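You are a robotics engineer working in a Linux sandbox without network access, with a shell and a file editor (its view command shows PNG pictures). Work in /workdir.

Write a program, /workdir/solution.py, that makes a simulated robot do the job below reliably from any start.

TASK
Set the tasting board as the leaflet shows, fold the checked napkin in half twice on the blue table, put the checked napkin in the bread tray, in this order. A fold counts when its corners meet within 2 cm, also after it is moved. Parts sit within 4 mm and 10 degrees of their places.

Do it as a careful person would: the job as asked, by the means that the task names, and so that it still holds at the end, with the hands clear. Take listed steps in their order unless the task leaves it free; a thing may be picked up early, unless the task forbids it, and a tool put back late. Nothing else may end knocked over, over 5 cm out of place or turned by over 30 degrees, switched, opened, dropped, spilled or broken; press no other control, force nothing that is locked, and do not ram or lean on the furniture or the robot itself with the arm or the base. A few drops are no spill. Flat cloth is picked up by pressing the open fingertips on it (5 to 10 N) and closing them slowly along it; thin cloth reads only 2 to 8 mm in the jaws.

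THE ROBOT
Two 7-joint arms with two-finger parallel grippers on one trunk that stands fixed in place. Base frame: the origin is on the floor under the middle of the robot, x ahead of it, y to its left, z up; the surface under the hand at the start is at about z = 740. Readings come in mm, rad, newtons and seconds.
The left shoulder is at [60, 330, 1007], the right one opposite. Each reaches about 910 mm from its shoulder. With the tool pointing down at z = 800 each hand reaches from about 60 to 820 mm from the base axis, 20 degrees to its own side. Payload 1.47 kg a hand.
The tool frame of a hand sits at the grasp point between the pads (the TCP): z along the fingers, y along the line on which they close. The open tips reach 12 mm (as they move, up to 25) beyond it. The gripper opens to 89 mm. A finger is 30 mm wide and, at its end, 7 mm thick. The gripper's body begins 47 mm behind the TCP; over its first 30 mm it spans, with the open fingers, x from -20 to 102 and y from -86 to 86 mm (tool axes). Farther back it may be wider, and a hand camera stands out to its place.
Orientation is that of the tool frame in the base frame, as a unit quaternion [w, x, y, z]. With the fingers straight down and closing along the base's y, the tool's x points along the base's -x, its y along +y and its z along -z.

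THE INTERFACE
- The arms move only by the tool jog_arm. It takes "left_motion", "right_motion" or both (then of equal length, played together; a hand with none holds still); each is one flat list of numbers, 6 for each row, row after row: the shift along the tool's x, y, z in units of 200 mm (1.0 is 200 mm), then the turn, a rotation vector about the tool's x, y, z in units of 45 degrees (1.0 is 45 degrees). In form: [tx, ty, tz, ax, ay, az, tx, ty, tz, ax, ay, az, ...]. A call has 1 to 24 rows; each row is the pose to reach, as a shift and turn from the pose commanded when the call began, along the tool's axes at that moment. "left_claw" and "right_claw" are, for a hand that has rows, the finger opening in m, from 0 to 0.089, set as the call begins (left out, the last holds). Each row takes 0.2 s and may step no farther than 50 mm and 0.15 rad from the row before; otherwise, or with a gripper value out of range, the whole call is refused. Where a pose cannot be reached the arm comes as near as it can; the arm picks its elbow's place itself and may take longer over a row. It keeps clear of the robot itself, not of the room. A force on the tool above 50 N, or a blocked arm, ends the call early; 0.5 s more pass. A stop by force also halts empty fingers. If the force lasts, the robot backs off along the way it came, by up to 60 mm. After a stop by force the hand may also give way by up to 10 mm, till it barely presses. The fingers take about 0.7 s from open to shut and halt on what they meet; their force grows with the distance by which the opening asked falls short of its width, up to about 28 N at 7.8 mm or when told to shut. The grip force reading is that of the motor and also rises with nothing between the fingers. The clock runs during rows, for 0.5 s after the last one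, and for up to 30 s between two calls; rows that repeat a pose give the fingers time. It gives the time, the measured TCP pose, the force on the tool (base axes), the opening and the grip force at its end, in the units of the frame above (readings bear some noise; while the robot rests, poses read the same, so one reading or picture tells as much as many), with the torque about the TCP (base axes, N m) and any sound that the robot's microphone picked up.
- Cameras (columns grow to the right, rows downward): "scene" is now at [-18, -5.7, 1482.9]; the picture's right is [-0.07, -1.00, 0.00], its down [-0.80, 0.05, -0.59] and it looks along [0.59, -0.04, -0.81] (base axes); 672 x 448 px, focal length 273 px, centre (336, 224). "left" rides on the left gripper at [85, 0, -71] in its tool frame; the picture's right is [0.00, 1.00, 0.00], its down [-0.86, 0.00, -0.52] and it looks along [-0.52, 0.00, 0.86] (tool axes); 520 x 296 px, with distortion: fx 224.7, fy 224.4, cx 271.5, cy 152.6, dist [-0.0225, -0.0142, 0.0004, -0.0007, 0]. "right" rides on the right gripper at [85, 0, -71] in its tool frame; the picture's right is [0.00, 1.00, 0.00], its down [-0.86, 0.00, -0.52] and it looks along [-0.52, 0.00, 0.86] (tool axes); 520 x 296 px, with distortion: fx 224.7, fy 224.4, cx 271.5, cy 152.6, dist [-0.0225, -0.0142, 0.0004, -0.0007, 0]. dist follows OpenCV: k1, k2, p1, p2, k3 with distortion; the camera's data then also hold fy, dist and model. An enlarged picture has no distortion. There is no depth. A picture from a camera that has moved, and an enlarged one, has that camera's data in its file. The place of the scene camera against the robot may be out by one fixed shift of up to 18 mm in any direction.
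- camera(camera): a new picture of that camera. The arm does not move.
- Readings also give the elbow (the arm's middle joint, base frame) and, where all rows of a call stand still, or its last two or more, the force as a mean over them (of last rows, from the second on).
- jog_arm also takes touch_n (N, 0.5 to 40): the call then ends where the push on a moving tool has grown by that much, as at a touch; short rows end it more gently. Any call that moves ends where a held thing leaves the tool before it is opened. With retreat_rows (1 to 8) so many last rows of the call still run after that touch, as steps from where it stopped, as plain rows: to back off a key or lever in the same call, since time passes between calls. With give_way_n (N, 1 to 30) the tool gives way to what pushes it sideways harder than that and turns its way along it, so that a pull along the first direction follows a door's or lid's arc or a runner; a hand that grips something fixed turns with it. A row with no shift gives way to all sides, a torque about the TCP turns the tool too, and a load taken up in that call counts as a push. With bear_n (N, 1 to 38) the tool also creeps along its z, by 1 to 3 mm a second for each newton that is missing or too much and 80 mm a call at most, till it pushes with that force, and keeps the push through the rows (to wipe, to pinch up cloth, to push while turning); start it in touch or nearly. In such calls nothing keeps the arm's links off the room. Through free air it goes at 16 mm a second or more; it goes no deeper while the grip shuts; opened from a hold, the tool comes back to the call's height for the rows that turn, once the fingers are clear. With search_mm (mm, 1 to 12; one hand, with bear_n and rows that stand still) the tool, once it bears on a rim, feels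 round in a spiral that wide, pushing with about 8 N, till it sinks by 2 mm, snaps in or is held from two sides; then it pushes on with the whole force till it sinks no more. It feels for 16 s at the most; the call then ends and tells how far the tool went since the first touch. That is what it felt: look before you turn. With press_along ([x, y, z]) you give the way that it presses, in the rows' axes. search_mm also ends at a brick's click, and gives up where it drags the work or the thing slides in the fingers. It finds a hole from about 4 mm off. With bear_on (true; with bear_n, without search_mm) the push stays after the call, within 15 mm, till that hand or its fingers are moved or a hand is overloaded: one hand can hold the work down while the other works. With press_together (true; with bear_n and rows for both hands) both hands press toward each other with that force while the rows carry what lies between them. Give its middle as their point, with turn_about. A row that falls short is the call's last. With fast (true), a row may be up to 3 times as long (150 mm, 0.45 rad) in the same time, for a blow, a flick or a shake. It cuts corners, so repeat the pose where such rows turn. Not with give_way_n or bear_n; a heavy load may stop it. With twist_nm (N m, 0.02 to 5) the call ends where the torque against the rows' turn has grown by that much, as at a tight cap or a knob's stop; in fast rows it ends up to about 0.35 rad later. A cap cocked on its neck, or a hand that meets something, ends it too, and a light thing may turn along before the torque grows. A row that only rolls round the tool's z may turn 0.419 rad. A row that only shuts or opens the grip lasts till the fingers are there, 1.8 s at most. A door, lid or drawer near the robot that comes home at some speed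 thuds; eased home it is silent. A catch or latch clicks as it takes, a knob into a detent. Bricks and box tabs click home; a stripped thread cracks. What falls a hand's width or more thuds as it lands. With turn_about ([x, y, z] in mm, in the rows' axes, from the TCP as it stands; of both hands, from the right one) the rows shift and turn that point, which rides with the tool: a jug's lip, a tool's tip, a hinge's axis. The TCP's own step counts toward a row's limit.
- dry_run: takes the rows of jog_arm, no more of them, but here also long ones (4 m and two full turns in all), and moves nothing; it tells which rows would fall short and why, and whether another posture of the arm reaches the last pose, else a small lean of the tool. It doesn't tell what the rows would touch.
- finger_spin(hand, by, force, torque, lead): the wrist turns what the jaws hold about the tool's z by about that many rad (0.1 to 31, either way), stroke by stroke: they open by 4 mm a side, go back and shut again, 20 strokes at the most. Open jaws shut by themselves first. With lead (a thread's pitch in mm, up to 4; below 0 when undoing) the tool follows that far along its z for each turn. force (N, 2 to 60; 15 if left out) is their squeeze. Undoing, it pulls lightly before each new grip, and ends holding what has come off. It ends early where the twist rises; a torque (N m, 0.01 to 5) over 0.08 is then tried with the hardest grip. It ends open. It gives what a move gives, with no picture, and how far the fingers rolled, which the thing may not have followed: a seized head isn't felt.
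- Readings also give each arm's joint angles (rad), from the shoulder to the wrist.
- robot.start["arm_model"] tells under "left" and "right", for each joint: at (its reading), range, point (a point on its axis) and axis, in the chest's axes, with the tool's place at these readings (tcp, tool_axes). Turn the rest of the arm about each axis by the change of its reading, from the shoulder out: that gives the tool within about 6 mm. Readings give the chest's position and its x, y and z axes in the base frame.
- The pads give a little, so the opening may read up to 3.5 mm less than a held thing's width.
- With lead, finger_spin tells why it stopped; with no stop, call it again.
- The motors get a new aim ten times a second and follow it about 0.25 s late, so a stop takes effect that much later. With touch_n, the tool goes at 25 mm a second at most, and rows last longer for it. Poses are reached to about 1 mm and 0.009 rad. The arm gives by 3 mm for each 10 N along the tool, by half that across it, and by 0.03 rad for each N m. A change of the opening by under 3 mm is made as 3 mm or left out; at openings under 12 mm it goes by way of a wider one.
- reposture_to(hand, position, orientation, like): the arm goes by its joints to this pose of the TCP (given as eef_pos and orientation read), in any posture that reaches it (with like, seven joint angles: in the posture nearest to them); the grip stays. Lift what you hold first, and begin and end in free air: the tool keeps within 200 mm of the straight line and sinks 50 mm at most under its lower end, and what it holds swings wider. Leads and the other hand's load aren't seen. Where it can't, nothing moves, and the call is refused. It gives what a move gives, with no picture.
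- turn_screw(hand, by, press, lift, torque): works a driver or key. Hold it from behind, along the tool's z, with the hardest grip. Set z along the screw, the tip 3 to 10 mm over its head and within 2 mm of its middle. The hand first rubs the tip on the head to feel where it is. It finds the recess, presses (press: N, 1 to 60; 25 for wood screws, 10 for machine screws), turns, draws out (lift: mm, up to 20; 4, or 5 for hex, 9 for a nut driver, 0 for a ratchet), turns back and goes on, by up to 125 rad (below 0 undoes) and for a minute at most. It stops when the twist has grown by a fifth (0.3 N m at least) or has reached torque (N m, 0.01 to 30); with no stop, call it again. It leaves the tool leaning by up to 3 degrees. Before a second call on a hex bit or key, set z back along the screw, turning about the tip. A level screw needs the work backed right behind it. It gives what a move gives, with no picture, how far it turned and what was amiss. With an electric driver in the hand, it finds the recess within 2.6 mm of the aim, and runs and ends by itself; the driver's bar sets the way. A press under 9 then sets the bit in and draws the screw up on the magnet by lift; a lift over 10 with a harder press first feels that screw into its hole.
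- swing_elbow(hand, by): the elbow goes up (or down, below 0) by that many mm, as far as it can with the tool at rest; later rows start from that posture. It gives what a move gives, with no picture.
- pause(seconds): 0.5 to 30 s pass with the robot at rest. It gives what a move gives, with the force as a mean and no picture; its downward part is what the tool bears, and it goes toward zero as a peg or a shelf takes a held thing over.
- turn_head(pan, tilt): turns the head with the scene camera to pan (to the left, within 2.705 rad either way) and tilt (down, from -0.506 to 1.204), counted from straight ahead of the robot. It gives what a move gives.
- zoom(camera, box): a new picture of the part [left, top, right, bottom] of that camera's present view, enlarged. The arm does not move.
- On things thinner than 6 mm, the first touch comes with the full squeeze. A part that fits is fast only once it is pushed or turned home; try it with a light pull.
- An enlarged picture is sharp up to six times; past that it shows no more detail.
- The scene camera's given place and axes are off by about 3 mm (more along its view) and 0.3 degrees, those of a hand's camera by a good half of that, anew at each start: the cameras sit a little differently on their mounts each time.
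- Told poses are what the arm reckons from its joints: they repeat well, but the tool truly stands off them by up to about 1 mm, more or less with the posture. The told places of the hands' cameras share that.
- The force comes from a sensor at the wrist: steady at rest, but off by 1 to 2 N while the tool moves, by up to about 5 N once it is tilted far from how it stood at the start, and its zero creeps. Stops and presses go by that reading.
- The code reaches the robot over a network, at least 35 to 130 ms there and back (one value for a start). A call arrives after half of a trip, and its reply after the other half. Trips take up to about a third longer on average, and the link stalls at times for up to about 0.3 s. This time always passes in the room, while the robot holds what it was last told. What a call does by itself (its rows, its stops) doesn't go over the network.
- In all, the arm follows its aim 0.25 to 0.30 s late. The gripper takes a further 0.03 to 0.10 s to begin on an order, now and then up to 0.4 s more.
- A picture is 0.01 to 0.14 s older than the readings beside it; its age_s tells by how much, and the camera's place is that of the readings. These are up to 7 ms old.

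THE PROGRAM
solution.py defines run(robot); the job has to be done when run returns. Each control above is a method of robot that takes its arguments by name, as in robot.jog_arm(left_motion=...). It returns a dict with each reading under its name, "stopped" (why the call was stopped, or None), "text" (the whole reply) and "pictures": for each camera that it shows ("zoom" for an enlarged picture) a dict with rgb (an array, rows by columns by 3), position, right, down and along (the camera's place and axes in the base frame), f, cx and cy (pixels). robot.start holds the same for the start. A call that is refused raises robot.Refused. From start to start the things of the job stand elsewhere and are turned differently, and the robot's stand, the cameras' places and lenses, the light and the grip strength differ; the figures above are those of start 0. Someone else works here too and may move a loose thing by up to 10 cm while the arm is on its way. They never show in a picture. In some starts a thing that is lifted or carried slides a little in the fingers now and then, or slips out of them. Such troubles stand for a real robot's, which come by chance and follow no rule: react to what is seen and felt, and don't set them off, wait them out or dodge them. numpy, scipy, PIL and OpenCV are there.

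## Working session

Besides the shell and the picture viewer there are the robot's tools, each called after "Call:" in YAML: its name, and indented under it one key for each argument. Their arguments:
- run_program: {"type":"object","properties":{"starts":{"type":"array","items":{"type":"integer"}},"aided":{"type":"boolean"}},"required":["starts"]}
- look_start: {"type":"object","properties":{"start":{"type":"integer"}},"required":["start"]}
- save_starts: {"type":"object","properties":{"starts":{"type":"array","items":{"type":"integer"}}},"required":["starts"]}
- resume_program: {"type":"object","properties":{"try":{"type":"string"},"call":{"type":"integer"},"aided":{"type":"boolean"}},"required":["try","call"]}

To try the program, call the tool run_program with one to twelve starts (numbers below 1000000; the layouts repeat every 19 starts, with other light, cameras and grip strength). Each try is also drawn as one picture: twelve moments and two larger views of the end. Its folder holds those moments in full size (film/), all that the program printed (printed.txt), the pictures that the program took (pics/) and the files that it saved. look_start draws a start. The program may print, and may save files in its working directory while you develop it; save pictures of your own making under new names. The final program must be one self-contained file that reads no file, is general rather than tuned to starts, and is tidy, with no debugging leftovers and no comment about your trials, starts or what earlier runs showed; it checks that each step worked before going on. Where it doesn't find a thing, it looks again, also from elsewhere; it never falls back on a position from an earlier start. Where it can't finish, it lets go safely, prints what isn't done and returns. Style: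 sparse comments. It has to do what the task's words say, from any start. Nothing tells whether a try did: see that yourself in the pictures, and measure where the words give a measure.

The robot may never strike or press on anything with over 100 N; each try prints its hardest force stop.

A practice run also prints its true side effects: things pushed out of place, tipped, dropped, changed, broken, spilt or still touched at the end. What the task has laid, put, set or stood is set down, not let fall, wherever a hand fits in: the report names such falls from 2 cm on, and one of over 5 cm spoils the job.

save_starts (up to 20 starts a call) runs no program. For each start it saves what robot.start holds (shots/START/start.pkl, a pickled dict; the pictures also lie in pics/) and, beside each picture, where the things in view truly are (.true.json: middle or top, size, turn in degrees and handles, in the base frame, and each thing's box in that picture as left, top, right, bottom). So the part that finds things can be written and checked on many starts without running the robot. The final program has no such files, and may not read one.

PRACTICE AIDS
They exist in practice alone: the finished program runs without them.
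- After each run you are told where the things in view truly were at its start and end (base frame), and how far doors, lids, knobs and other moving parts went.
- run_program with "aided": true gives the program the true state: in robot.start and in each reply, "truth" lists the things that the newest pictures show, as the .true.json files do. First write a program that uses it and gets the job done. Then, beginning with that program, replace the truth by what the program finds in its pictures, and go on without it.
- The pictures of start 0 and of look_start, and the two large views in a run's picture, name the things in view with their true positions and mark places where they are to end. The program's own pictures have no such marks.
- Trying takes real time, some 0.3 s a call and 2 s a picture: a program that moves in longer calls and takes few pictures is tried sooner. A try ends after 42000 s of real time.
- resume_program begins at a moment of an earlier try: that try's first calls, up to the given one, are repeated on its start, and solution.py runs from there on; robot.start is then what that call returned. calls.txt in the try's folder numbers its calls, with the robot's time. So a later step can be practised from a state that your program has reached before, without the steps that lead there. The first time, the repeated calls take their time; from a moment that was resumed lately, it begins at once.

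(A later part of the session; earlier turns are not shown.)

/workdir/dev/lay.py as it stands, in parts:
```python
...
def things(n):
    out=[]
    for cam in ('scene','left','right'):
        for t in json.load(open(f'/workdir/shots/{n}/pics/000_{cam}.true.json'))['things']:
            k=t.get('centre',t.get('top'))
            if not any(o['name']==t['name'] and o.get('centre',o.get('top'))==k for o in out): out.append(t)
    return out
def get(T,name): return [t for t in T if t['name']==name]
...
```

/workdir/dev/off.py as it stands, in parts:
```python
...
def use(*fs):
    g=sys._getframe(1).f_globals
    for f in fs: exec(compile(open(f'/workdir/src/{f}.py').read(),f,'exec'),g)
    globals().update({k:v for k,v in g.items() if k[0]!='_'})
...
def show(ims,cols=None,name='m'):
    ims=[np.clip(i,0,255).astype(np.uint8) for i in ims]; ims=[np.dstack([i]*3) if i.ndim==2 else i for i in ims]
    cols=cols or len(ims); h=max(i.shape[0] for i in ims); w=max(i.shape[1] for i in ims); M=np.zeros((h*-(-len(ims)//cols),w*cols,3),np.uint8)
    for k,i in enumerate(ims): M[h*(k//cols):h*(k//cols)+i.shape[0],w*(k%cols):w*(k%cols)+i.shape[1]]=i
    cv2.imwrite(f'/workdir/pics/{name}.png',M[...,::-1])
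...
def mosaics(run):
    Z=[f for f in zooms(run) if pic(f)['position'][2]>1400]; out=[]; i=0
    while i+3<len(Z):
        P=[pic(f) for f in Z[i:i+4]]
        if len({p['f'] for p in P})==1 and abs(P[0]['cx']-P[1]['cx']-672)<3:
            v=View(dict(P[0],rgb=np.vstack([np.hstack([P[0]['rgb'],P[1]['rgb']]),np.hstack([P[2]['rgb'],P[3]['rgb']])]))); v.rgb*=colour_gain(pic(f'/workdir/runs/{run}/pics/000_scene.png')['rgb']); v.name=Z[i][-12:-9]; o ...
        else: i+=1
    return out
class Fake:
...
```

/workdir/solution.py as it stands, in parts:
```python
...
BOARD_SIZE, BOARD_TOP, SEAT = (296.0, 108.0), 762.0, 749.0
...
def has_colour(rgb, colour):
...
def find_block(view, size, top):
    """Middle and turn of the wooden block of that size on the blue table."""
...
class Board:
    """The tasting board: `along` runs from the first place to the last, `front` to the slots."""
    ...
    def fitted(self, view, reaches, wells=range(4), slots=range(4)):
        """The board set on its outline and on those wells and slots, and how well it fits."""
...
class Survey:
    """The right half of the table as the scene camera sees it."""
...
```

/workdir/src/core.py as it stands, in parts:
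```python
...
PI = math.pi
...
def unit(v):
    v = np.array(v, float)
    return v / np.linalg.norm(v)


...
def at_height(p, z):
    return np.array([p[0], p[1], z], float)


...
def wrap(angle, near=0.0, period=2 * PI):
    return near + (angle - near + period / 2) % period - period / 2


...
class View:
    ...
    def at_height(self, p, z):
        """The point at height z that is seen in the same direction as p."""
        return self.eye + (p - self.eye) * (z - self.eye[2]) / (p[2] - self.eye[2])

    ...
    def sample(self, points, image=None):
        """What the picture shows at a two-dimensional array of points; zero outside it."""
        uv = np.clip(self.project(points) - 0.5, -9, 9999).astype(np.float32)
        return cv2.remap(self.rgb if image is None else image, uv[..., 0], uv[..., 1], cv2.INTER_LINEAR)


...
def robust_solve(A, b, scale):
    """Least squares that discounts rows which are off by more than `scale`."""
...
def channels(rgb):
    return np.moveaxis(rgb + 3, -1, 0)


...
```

View /workdir/pics/m.png

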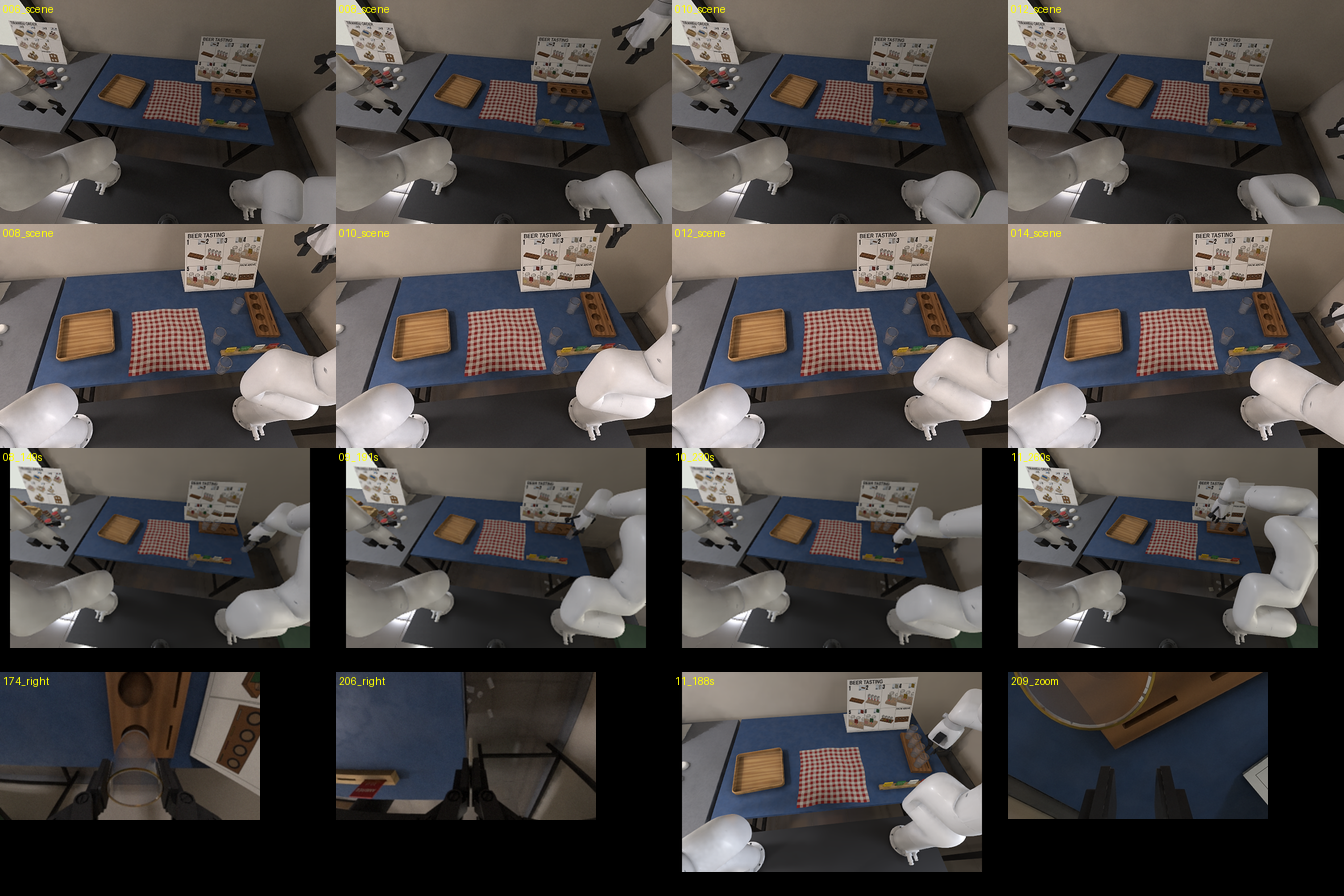

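```bash
cd /workdir
cat > dev/t5.py <<'E'
import sys; sys.path.insert(0,'/workdir/dev')
from off import *
from lay import things,get
use('core','cloth','sight')
np.set_printoptions(precision=0,suppress=True)
ims=[]
for run in sys.argv[1:]:
    n=int(run.split('start')[1])%19; B=get(things(n),'beer tasting board')[0]; T=Board(at_height(B['centre'],762),math.radians(B['yaw']))
    M=mosaics(run); b=Survey(Fake(M[0])).board
    rays=[unit(p-M[0].eye) for p in b.wells+b.slots]; A=np.vstack([np.eye(3)-np.outer(r,r) for r in rays]+[0.03*np.eye(3)]); bb=np.concatenate([(np.eye(3)-np.outer(r,r))@(p-M[0].eye) for r,p in zip(rays,T.wells+T.slots)]+[np.zeros(3)]); sh=robust_solve(A,bb,1.5)[0]
    print(run,'shift',sh); board=None
    for v in M:
        v.eye=v.eye+sh
        try: c,a=find_block(v,BOARD_SIZE,BOARD_TOP); S=Survey(Fake(v),board); board=S.board
        except Failed as e: print(v.name,e); continue
        print(' ',v.name,'coarse',(c-T.centre)[:2],round(math.degrees(wrap(a-T.angle,0,PI))),'fit',(S.board.centre-T.centre)[:2],round(math.degrees(wrap(S.board.angle-T.angle))),'n',T.fitted(v,(3,2))[1],'flip',Board(T.centre,T.angle+PI).fitted(v,(3,2))[1],'g',len(S.glasses),[(k[0],v_[0][:2].astype(int).tolist()) for k,v_ in S.cards.items()])
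    rgb=v.sample(S.points); r,g,b=channels(rgb); ims+=[rgb*1.5,np.dstack([(r > 1.3 * b) & (g > 1.08 * b) & (r < 2.2 * g),has_colour(rgb,'white'),S.leaflet>0])*255]
show([i[::-1,::-1] for i in ims],4)
E
python3 dev/t5.py 057_start13 057_start17 057_start6 056_start1
```

```text
057_start13 shift [-5.  5.  1.]
  014 coarse [ 0. -5.] 2 fit [ 0. -0.] 1 n 175 flip 76 g 4 [('w', [593, -238]), ('y', [415, -178]), ('r', [414, -373]), ('g', [414, -239])]
  025 coarse [ 0. -5.] 2 fit [ 0. -0.] 1 n 160 flip 79 g 4 [('w', [551, -418]), ('y', [415, -178]), ('r', [413, -372]), ('g', [414, -239])]
  057 coarse [-4. -1.] 2 fit [-0. -1.] 1 n 152 flip 53 g 4 [('w', [552, -418]), ('y', [415, -178]), ('r', [414, -373]), ('g', [414, -239])]
  089 coarse [-4. -1.] 2 fit [-0. -1.] 1 n 143 flip 67 g 4 [('w', [532, -332]), ('y', [415, -178]), ('r', [413, -372]), ('g', [414, -239])]
  121 coarse [-340. -241.] -90 fit [-334. -247.] 90 n 126 flip 71 g 4 [('w', [357, -140]), ('y', [415, -179]), ('r', [414, -372]), ('g', [413, -239])]
  151 coarse [-4. -1.] 2 fit [-0. -1.] 1 n 142 flip 49 g 3 [('w', [357, -139]), ('y', [415, -178]), ('r', [413, -372]), ('g', [413, -239])]
  185 coarse [-4. -1.] 2 fit [ 0. -1.] 1 n 136 flip 76 g 3 [('w', [414, -306]), ('y', [412, -172]), ('r', [414, -372]), ('g', [414, -239])]
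  219 coarse [-348. -241.] -90 fit [-345. -247.] 90 n 131 flip 73 g 3 [('w', [695, -316]), ('y', [412, -172]), ('r', [414, -373]), ('g', [413, -239])]
057_start17 shift [-13.  -3.  -0.]
  014 coarse [ 0. -1.] 1 fit [0. 0.] 0 n 236 flip 69 g 4 [('w', [348, -208]), ('y', [416, -223]), ('r', [416, -423]), ('g', [416, -290])]
  025 coarse [ 0. -1.] 1 fit [0. 0.] 0 n 244 flip 69 g 4 [('w', [348, -207]), ('y', [416, -223]), ('r', [416, -422]), ('g', [416, -290])]
  057 coarse [-4. -1.] 1 fit [0. 0.] 0 n 218 flip 60 g 4 [('w', [347, -207]), ('y', [416, -223]), ('r', [416, -422]), ('g', [416, -290])]
  070 coarse [-4. -1.] 1 fit [-0.  0.] 0 n 212 flip 56 g 4 [('w', [347, -207]), ('y', [416, -223]), ('r', [415, -423]), ('g', [415, -290])]
  102 coarse [-4. -1.] -3 fit [0. 0.] 0 n 199 flip 44 g 4 [('w', [348, -207]), ('y', [416, -223]), ('r', [416, -422]), ('g', [416, -290])]
  134 coarse [-8. -1.] 1 fit [0. 0.] 0 n 161 flip 52 g 4 [('w', [347, -207]), ('y', [416, -223]), ('r', [416, -422]), ('g', [416, -290])]
  166 coarse [-8.  3.] 1 fit [-0.  0.] 0 n 123 flip 67 g 4 [('w', [703, -471]), ('y', [415, -224]), ('r', [416, -422]), ('g', [416, -290])]
  178 coarse [-8.  3.] 1 fit [-0.  0.] 0 n 121 flip 64 g 4 [('w', [705, -474]), ('y', [415, -224]), ('r', [415, -423]), ('g', [416, -290])]
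  190 coarse [-8.  3.] 1 fit [0. 0.] 0 n 107 flip 57 g 4 [('w', [704, -473]), ('y', [415, -224]), ('r', [416, -423]), ('g', [416, -290])]
  202 coarse [-8.  3.] 1 fit [-0.  0.] 0 n 111 flip 67 g 4 [('w', [706, -473]), ('y', [415, -223]), ('r', [415, -423]), ('g', [416, -290])]
057_start6 shift [5. 7. 1.]
  016 coarse [ 2. -2.] -1 fit [ 0. -0.] 0 n 294 flip 74 g 4 [('w', [380, -276]), ('y', [317, -322]), ('r', [317, -521]), ('g', [318, -389])]
  026 coarse [ 2. -2.] -1 fit [ 0. -0.] 0 n 295 flip 75 g 4 [('w', [380, -277]), ('y', [317, -322]), ('r', [317, -521]), ('g', [318, -390])]
  059 coarse [ 2. -2.] -1 fit [ 0. -0.] 0 n 286 flip 65 g 4 [('w', [381, -276]), ('y', [317, -322]), ('r', [317, -521]), ('g', [318, -390])]
  091 coarse [ 2. -2.] -1 fit [ 0. -0.] 0 n 257 flip 78 g 4 [('w', [380, -277]), ('y', [317, -323]), ('r', [317, -521]), ('g', [318, -390])]
  123 coarse [10.  2.] -5 fit [1. 0.] 0 n 188 flip 73 g 4 [('w', [496, -538]), ('y', [317, -322]), ('r', [809, -253]), ('g', [318, -390])]
  155 coarse [-2. -2.] -1 fit [ 0. -0.] 0 n 242 flip 73 g 4 [('w', [427, -533]), ('y', [317, -323]), ('r', [317, -521]), ('g', [318, -390])]
056_start1 shift [  1. -10.   1.]
  006 coarse [ 3. -3.] 1 fit [-0.  0.] 0 n 230 flip 50 g 4 [('w', [465, -396]), ('y', [265, -175]), ('r', [266, -375]), ('g', [266, -242])]
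  017 coarse [ 3. -3.] 1 fit [-0. -0.] 0 n 236 flip 41 g 4 [('w', [465, -396]), ('y', [265, -174]), ('r', [266, -375]), ('g', [266, -242])]
  045 coarse [ 3. -3.] 1 fit [-0. -0.] 0 n 217 flip 51 g 4 [('w', [424, -258]), ('y', [265, -174]), ('r', [265, -375]), ('g', [266, -243])]
  073 coarse [-1. -3.] -3 fit [-0.  0.] 0 n 237 flip 51 g 4 [('w', [426, -128]), ('y', [265, -174]), ('r', [265, -373]), ('g', [266, -243])]
  103 coarse [-1. -3.] 1 fit [0. 0.] 0 n 218 flip 46 g 4 [('w', [435, -124]), ('y', [265, -174]), ('r', [265, -374]), ('g', [266, -243])]
  132 coarse [-1. -3.] 1 fit [0. 0.] 0 n 204 flip 53 g 4 [('w', [266, -309]), ('y', [265, -174]), ('r', [265, -373]), ('g', [266, -243])]
  162 coarse [-5.  5.] 1 fit [-1.  6.] 1 n 167 flip 44 g 4 [('w', [266, -309]), ('y', [265, -174]), ('r', [265, -374]), ('g', [266, -243])]
  174 coarse [-5.  5.] 1 fit [-1.  7.] 1 n 166 flip 43 g 4 [('w', [266, -309]), ('y', [265, -174]), ('r', [265, -374]), ('g', [266, -242])]
  186 coarse [-5.  5.] 1 fit [-1.  6.] 1 n 168 flip 55 g 4 [('w', [266, -309]), ('y', [265, -174]), ('r', [265, -374]), ('g', [266, -243])]
  198 coarse [-5.  5.] 1 fit [-1.  6.] 1 n 166 flip 55 g 4 [('w', [266, -309]), ('y', [265, -174]), ('r', [265, -375]), ('g', [266, -242])]
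```

View /workdir/pics/m.png

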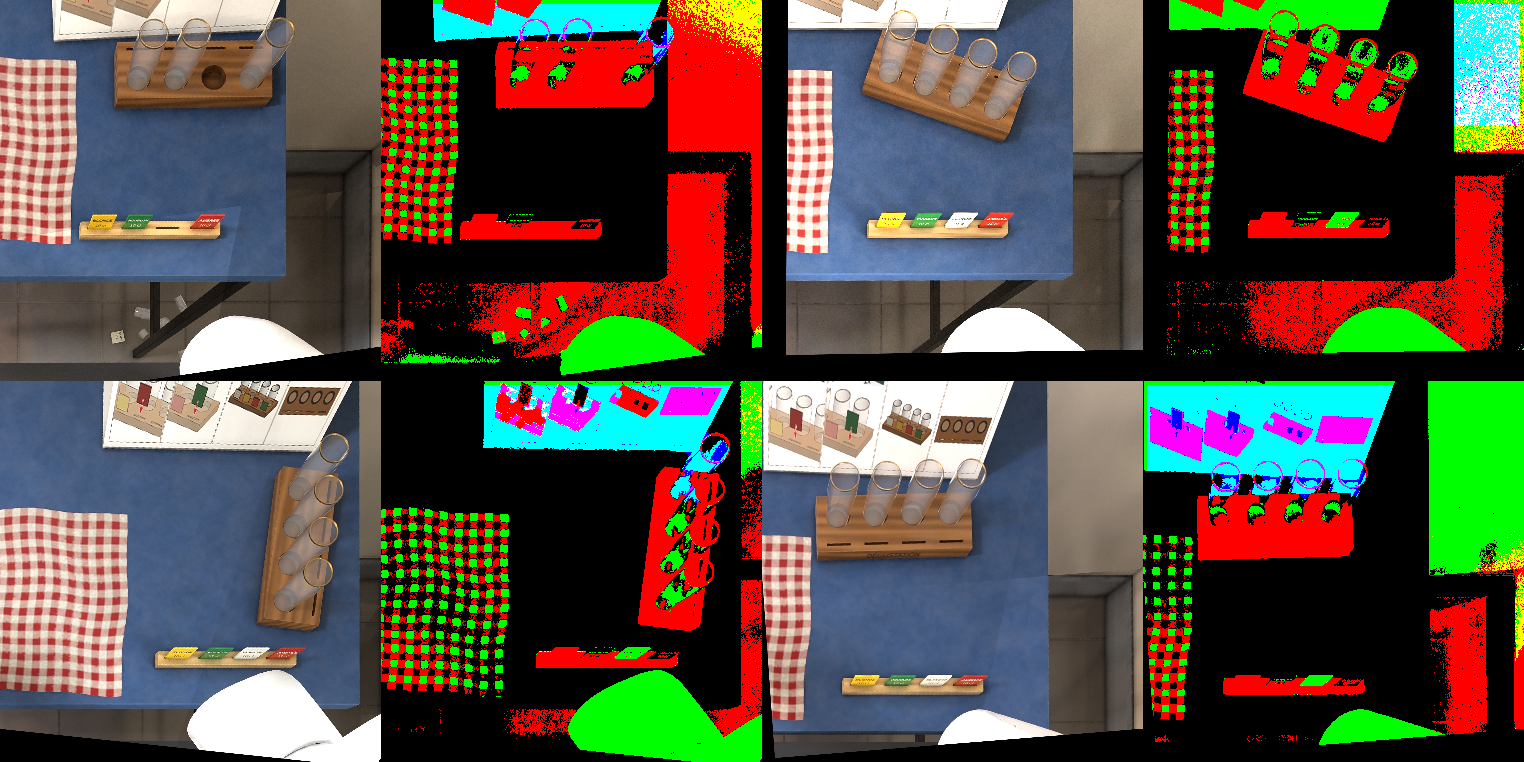

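```bash
cd /workdir && cat mk.sh && cat src/core.py
```

```text
#!/bin/bash
cd /workdir; cat "$@" > solution.py; rm -f /tmp/variant_*; python3 -m py_compile solution.py
"""Set the tasting board, fold the napkin in half twice and put it in the bread tray.

Lengths are in mm and angles in rad, in the base frame.
"""
import itertools
import math

import cv2
import numpy as np
from scipy import ndimage, sparse
from scipy.sparse.csgraph import dijkstra
from scipy.spatial.transform import Rotation

PI = math.pi
X, Y, UP = np.eye(3)
HANDS = ("left", "right")
TABLE = 740.0
SHOULDERS = {"left": np.array([60.0, 330.0, 1007.0]), "right": np.array([60.0, -330.0, 1007.0])}


class Failed(Exception):
    """A step that could not be done."""


# ---------------------------------------------------------------- geometry

def unit(v):
    v = np.array(v, float)
    return v / np.linalg.norm(v)


def heading(angle):
    return np.array([math.cos(angle), math.sin(angle), 0.0])


def bearing(v):
    return math.atan2(v[1], v[0])


def at_height(p, z):
    return np.array([p[0], p[1], z], float)


def apart(p, q):
    return math.hypot(p[0] - q[0], p[1] - q[1])


def wrap(angle, near=0.0, period=2 * PI):
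    return near + (angle - near + period / 2) % period - period / 2


def pose(p, yaw, lean=(0.0, 0.0)):
    """Tool pose: place, turn about the vertical and the way in which the fingertips swing.

    At yaw 0 the jaws close along y and the hand's camera is on the robot's side.
    """
    return np.array([p[0], p[1], p[2], yaw, lean[0], lean[1]], float)


def shifted(P, offset):
    return P + np.r_[offset, np.zeros(6 - len(offset))]


def axes(P):
    tilt = Rotation.from_rotvec([P[5], -P[4], 0.0])
    return (tilt * Rotation.from_rotvec([0.0, 0.0, P[3]])).as_matrix() @ np.diag([-1.0, 1.0, -1.0])


def tip_reach(opening):
    """How far the fingertips stand beyond the TCP."""
    return float(np.interp(opening, [0, 10, 20, 30, 40, 50, 60, 70, 89],
                           [24.6, 25.2, 25.3, 25.0, 24.3, 23.2, 21.4, 19.0, 12.5]))


def wrist_yaw(yaw, p):
    """The equal yaw that lies within the range of the right wrist at p."""
    return wrap(yaw, PI + bearing(p[:3] - SHOULDERS["right"]))


def within_reach(hand, p, yaw, below=0.0):
    """The pose with the point `below` the TCP at p, leaning outward as far as the reach demands."""
    out = at_height(p - SHOULDERS[hand], 0)
    for lean in span(0, 0.4, 0.005):
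        P = pose(p, yaw, lean * unit(out)[:2])
        down = axes(P)[:, 2]
        wrist = p - (below + 247) * down - 76 * (unit(out) * math.cos(lean) + UP * math.sin(lean))
        if np.linalg.norm(wrist - SHOULDERS[hand]) < 632:
            break
    return shifted(P, -below * down)


# ---------------------------------------------------------------- pictures

class View:
    """A picture with its camera's place, corrected by `shift`."""

    def __init__(self, picture, shift=0.0):
        self.rgb = np.asarray(picture["rgb"], np.float32)
        self.eye = np.array(picture["position"], float) + shift
        self.axes = np.array([picture[k] for k in ("right", "down", "along")], float)
        self.focus = np.array([picture["f"], picture.get("fy") or picture["f"]], float)
        self.centre = np.array([picture["cx"], picture["cy"]], float)
        self.dist = picture.get("dist")

    def project(self, points):
        d = (np.asarray(points, float) - self.eye) @ self.axes.T
        x, y = np.moveaxis(d[..., :2] / np.maximum(d[..., 2:], 1e-3), -1, 0)
        if self.dist is not None:
            k1, k2, p1, p2, k3 = self.dist
            r2 = np.minimum(x * x + y * y, 2.5)
            k = 1 + r2 * (k1 + r2 * (k2 + r2 * k3))
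            x, y = (x * k + 2 * p1 * x * y + p2 * (r2 + 2 * x * x),
                    y * k + p1 * (r2 + 2 * y * y) + 2 * p2 * x * y)
        return np.stack([x, y], -1) * self.focus + self.centre

    def at_height(self, p, z):
        """The point at height z that is seen in the same direction as p."""
        return self.eye + (p - self.eye) * (z - self.eye[2]) / (p[2] - self.eye[2])

    def sees(self, points, margin=1.0):
        uv = self.project(points)
        return np.all((uv >= margin) & (uv <= np.array(self.rgb.shape[1::-1]) - margin), -1)

    def sample(self, points, image=None):
        """What the picture shows at a two-dimensional array of points; zero outside it."""
        uv = np.clip(self.project(points) - 0.5, -9, 9999).astype(np.float32)
        return cv2.remap(self.rgb if image is None else image, uv[..., 0], uv[..., 1], cv2.INTER_LINEAR)


def grid(origin, u, us, v, vs):
    """Points origin + u * us[i] + v * vs[j], indexed [i, j]."""
    return origin + np.asarray(us)[:, None, None] * u + np.asarray(vs)[None, :, None] * v


def span(low, high, step=1.0):
    return np.arange(low, high + step / 2, step)


def peak(values):
    """Fractional index of the largest value."""
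    i = int(np.argmax(values))
    if 0 < i < len(values) - 1:
        a, b, c = values[i - 1:i + 2]
        if a - 2 * b + c < 0:
            return i + 0.5 * (a - c) / (a - 2 * b + c)
    return float(i)


def robust_solve(A, b, scale):
    """Least squares that discounts rows which are off by more than `scale`."""
    w = np.ones(len(b))
    for s in scale * np.array([8, 4, 2, 1, 1, 1]):
        x = np.linalg.lstsq(A * w[:, None], b * w, rcond=None)[0]
        w = 1 / (1 + ((A @ x - b) / s) ** 2)
    return x, np.abs(A @ x - b) < scale


def channels(rgb):
    return np.moveaxis(rgb + 3, -1, 0)


def fingertip_shift(view, tcp, tool, opening):
    """Error of a hand camera's told place, in tool axes, from the outline of the open pads."""
    half, tip = opening / 2, tip_reach(opening)
    marks = []
    for s in (-1, 1):
        marks += [([x, s * half, tip], [0, -s, 0]) for x in span(-10, 10, 2)]
        marks += [([-15, s * half, tip - z], [-1, 0, 0]) for z in span(6, 26, 2)]
        marks += [([14.1, s * (half + y), tip - 0.9], [0.7, 0, 0.7]) for y in span(2.5, 5.5, 0.5)]
    points = tcp + np.array([m[0] for m in marks]) @ tool.T
    outward = np.array([m[1] for m in marks], float)
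    light = np.log(view.rgb.max(2) + 8)
    shift = np.zeros(3)
    for reach in (7.0, 2.0):
        steps = span(-reach, reach, 0.1)
        base = points - tool @ shift
        lines = base[:, None] + steps[None, :, None] * (outward @ tool.T)[:, None]
        rise = ndimage.gaussian_filter1d(view.sample(lines, light), 4, axis=1, order=1)
        found = np.array([peak(r) for r in rise]) * 0.1 - reach
        along = np.array([[1, 0, 0] if n[1] else [0, 1, 0] if n[2] else [0, 0, 1] for n in outward])
        normals = np.cross(along, (base - view.eye) @ tool)
        normals /= np.linalg.norm(normals, axis=1, keepdims=True)
        change, good = robust_solve(normals, -found * (normals * outward).sum(1), 0.25)
        shift += change
    return shift, good.mean()


def colour_gain(rgb):
    """Channel gains that take out a camera's colour cast, with the blue table as the reference."""
    pixels = np.asarray(rgb, np.float32).reshape(-1, 3)
    blue = pixels[(pixels[:, 2] > 1.35 * pixels[:, 0] + 5) & (pixels[:, 2] > pixels[:, 1] + 5)]
    if len(blue) < 500:
        return np.ones(3, np.float32)
    return np.array([40, 52, 72], np.float32) / np.maximum(np.median(blue, 0), 5)


# ---------------------------------------------------------------- the robot

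class Arms:
    """Moves the hands by poses in the base frame and takes calibrated pictures."""

    def __init__(self, robot):
        self.robot = robot
        self.last = robot.start
        self.yaw = {h: PI + s * self.last[h + "_joint angles"][6] for h, s in zip(HANDS, (1, -1))}
        self.lens = {c: self.last["pictures"][c] for c in HANDS + ("scene",)}
        self.gain = {c: colour_gain(p["rgb"]) for c, p in self.lens.items()}
        self.shift = {c: np.zeros(3) for c in self.lens}
        self.mount = {}
        for h in HANDS:
            view, tool = View(self.lens[h]), self.tool(h)
            self.mount[h] = ((view.eye - self.tcp(h)) @ tool, view.axes @ tool)

    def tcp(self, hand):
        return np.array(self.last[hand + "_eef_pos"], float)

    def tool(self, hand):
        w, x, y, z = self.last[hand + "_orientation"]
        return Rotation.from_quat([x, y, z, w]).as_matrix()

    def width(self, hand):
        return self.last[hand + "_width"]

    def force(self, hand):
        return np.array(self.last[hand + "_wrist_force"], float)

    def torque(self, hand):
        return np.array(self.last[hand + "_ft_torque"], float) * 1000

    def pose(self, hand):
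        tool = self.tool(hand)
        down = tool[:, 2]
        lean = down[:2] * math.acos(np.clip(-down[2], -1, 1)) / max(math.hypot(*down[:2]), 1e-9)
        upright = Rotation.from_rotvec([-lean[1], lean[0], 0]).apply(-tool[:, 0])
        self.yaw[hand] = wrap(bearing(upright), self.yaw[hand])
        return pose(self.tcp(hand), self.yaw[hand], lean)

    def rows(self, hand, path):
        tcp, tool = self.tcp(hand), self.tool(hand)
        rows = [np.r_[(P[:3] - tcp) @ tool / 200, Rotation.from_matrix(tool.T @ axes(P)).as_rotvec() / (PI / 4)]
                for P in path]
        return [float(v) for v in np.ravel(rows)]

    def play(self, paths, claws=None, **options):
        """Runs equally long paths, a pose for each row. Returns why they were stopped, or None."""
        count = len(next(iter(paths.values())))
        for first in range(0, count, 24):
            call = dict(options)
            for h, path in paths.items():
                call[h + "_motion"] = self.rows(h, path[first:first + 24])
                if claws and h in claws:
                    call[h + "_claw"] = claws[h] / 1000
            self.last = self.robot.jog_arm(**call)
            for h, path in paths.items():
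                goal = path[first:first + 24][-1]
                reached = np.linalg.norm(self.tcp(h) - goal[:3]) < 12
                if reached:
                    self.yaw[h] = goal[3]
                self.pose(h)
                if not (reached or options or self.last["stopped"]):
                    raise Failed(f"the {h} arm does not reach {goal[:3].round()}")
            if self.last["stopped"]:
                if not options:
                    raise Failed(f"an arm was stopped: {self.last['stopped']}")
                return self.last["stopped"]
        return None

    def follow(self, routes, claws=None, step=40.0, rest=0, **options):
        """Takes the hands together through their waypoints, then waits for `rest` rows."""
        now = {h: self.pose(h) for h in routes}
        paths = {h: [] for h in routes}
        for goals in zip(*routes.values()):
            change = {h: g - now[h] for h, g in zip(routes, goals)}
            count = max(math.ceil(max(np.linalg.norm(c[:3]) / step, (abs(c[3]) + np.linalg.norm(c[4:])) / 0.13, 1))
                        for c in change.values())
            for h, c in change.items():
                paths[h] += [now[h] + c * i / count for i in range(1, count + 1)]
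                now[h] = now[h] + c
        return self.play({h: p + p[-1:] * rest for h, p in paths.items()}, claws, **options)

    def move(self, goals, claws=None, **options):
        return self.follow({h: [g] for h, g in goals.items()}, claws, **options)

    def shift_by(self, hands, offset, claws=None, **options):
        return self.move({h: shifted(self.pose(h), offset) for h in hands}, claws, **options)

    def grip(self, claws, rest=3):
        self.shift_by(claws, [0, 0, 0], claws, rest=rest)

    def park(self, hands=HANDS, yaws=None):
        """Takes the hands up and to the sides, out of the scene camera's way."""
        routes = {}
        for h in hands:
            now = self.pose(h)
            aside = pose([260, 600 if h == "left" else -600, 960], (yaws or {}).get(h, PI))
            routes[h] = [pose(at_height(now, max(now[2], 900)), now[3]), aside]
        self.follow(routes)

    def look(self, camera, around=None, radius=0.0, tiles=1):
        """A picture; if `around` is given, enlarged to what lies within `radius` of those points."""
        guess = View(self.lens[camera], self.shift[camera])
        if camera in HANDS:
            place, turn = self.mount[camera]
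            guess.eye = self.tcp(camera) + self.tool(camera) @ (place + self.shift[camera])
            guess.axes = turn @ self.tool(camera).T
        if around is None:
            picture = self.robot.camera(camera=camera)["pictures"][camera]
        else:
            square = np.reshape(around, (-1, 1, 3)) + radius * np.array([X + Y, X - Y, Y - X, -X - Y])
            size = np.array(guess.rgb.shape[1::-1])
            uv = np.clip(guess.project(square).reshape(-1, 2), 0, size)
            share = np.clip((np.ptp(uv, axis=0) / size).max(), 1 / 6, 1) / tiles
            grain = math.gcd(*size) if tiles > 1 else size[0]
            tile = np.round(size * math.ceil(share * grain) / grain)
            first = np.clip((uv.min(0) + uv.max(0) - tile * tiles) // 2, 0, size - tile * tiles)
            boxes = [[np.r_[first + tile * [i, j], first + tile * [i + 1, j + 1]].astype(int).tolist()
                      for i in range(tiles)] for j in range(tiles)]
            parts = [[self.robot.zoom(camera=camera, box=b)["pictures"]["zoom"] for b in row] for row in boxes]
            picture = dict(parts[0][0], rgb=np.vstack([np.hstack([p["rgb"] for p in row]) for row in parts]))
        view = View(picture, self.tool(camera) @ self.shift[camera] if camera in HANDS else self.shift[camera])
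        view.rgb *= self.gain[camera]
        return view

    def calibrate_hand(self, hand):
        """Ties a hand's camera to its fingertips; the jaws are open and over the table."""
        tips = self.tcp(hand) + np.array([[0, s * 45, 0] for s in (-1, 1)]) @ self.tool(hand).T
        self.shift[hand] = np.zeros(3)
        shift, share = fingertip_shift(self.look(hand, tips, 22), self.tcp(hand), self.tool(hand), self.width(hand))
        if share > 0.4 and np.linalg.norm(shift) < 12:
            self.shift[hand] = shift

    def calibrate_scene(self, view, seen, true):
        """Corrects the scene camera's place by points that a hand's camera has measured too."""
        rays = [unit(p - view.eye) for p in seen]
        A = np.vstack([np.eye(3) - np.outer(r, r) for r in rays] + [0.03 * np.eye(3)])
        b = np.concatenate([(np.eye(3) - np.outer(r, r)) @ (p - view.eye) for r, p in zip(rays, true)] + [np.zeros(3)])
        self.shift["scene"] = view.eye + robust_solve(A, b, 1.5)[0] - self.lens["scene"]["position"]
```

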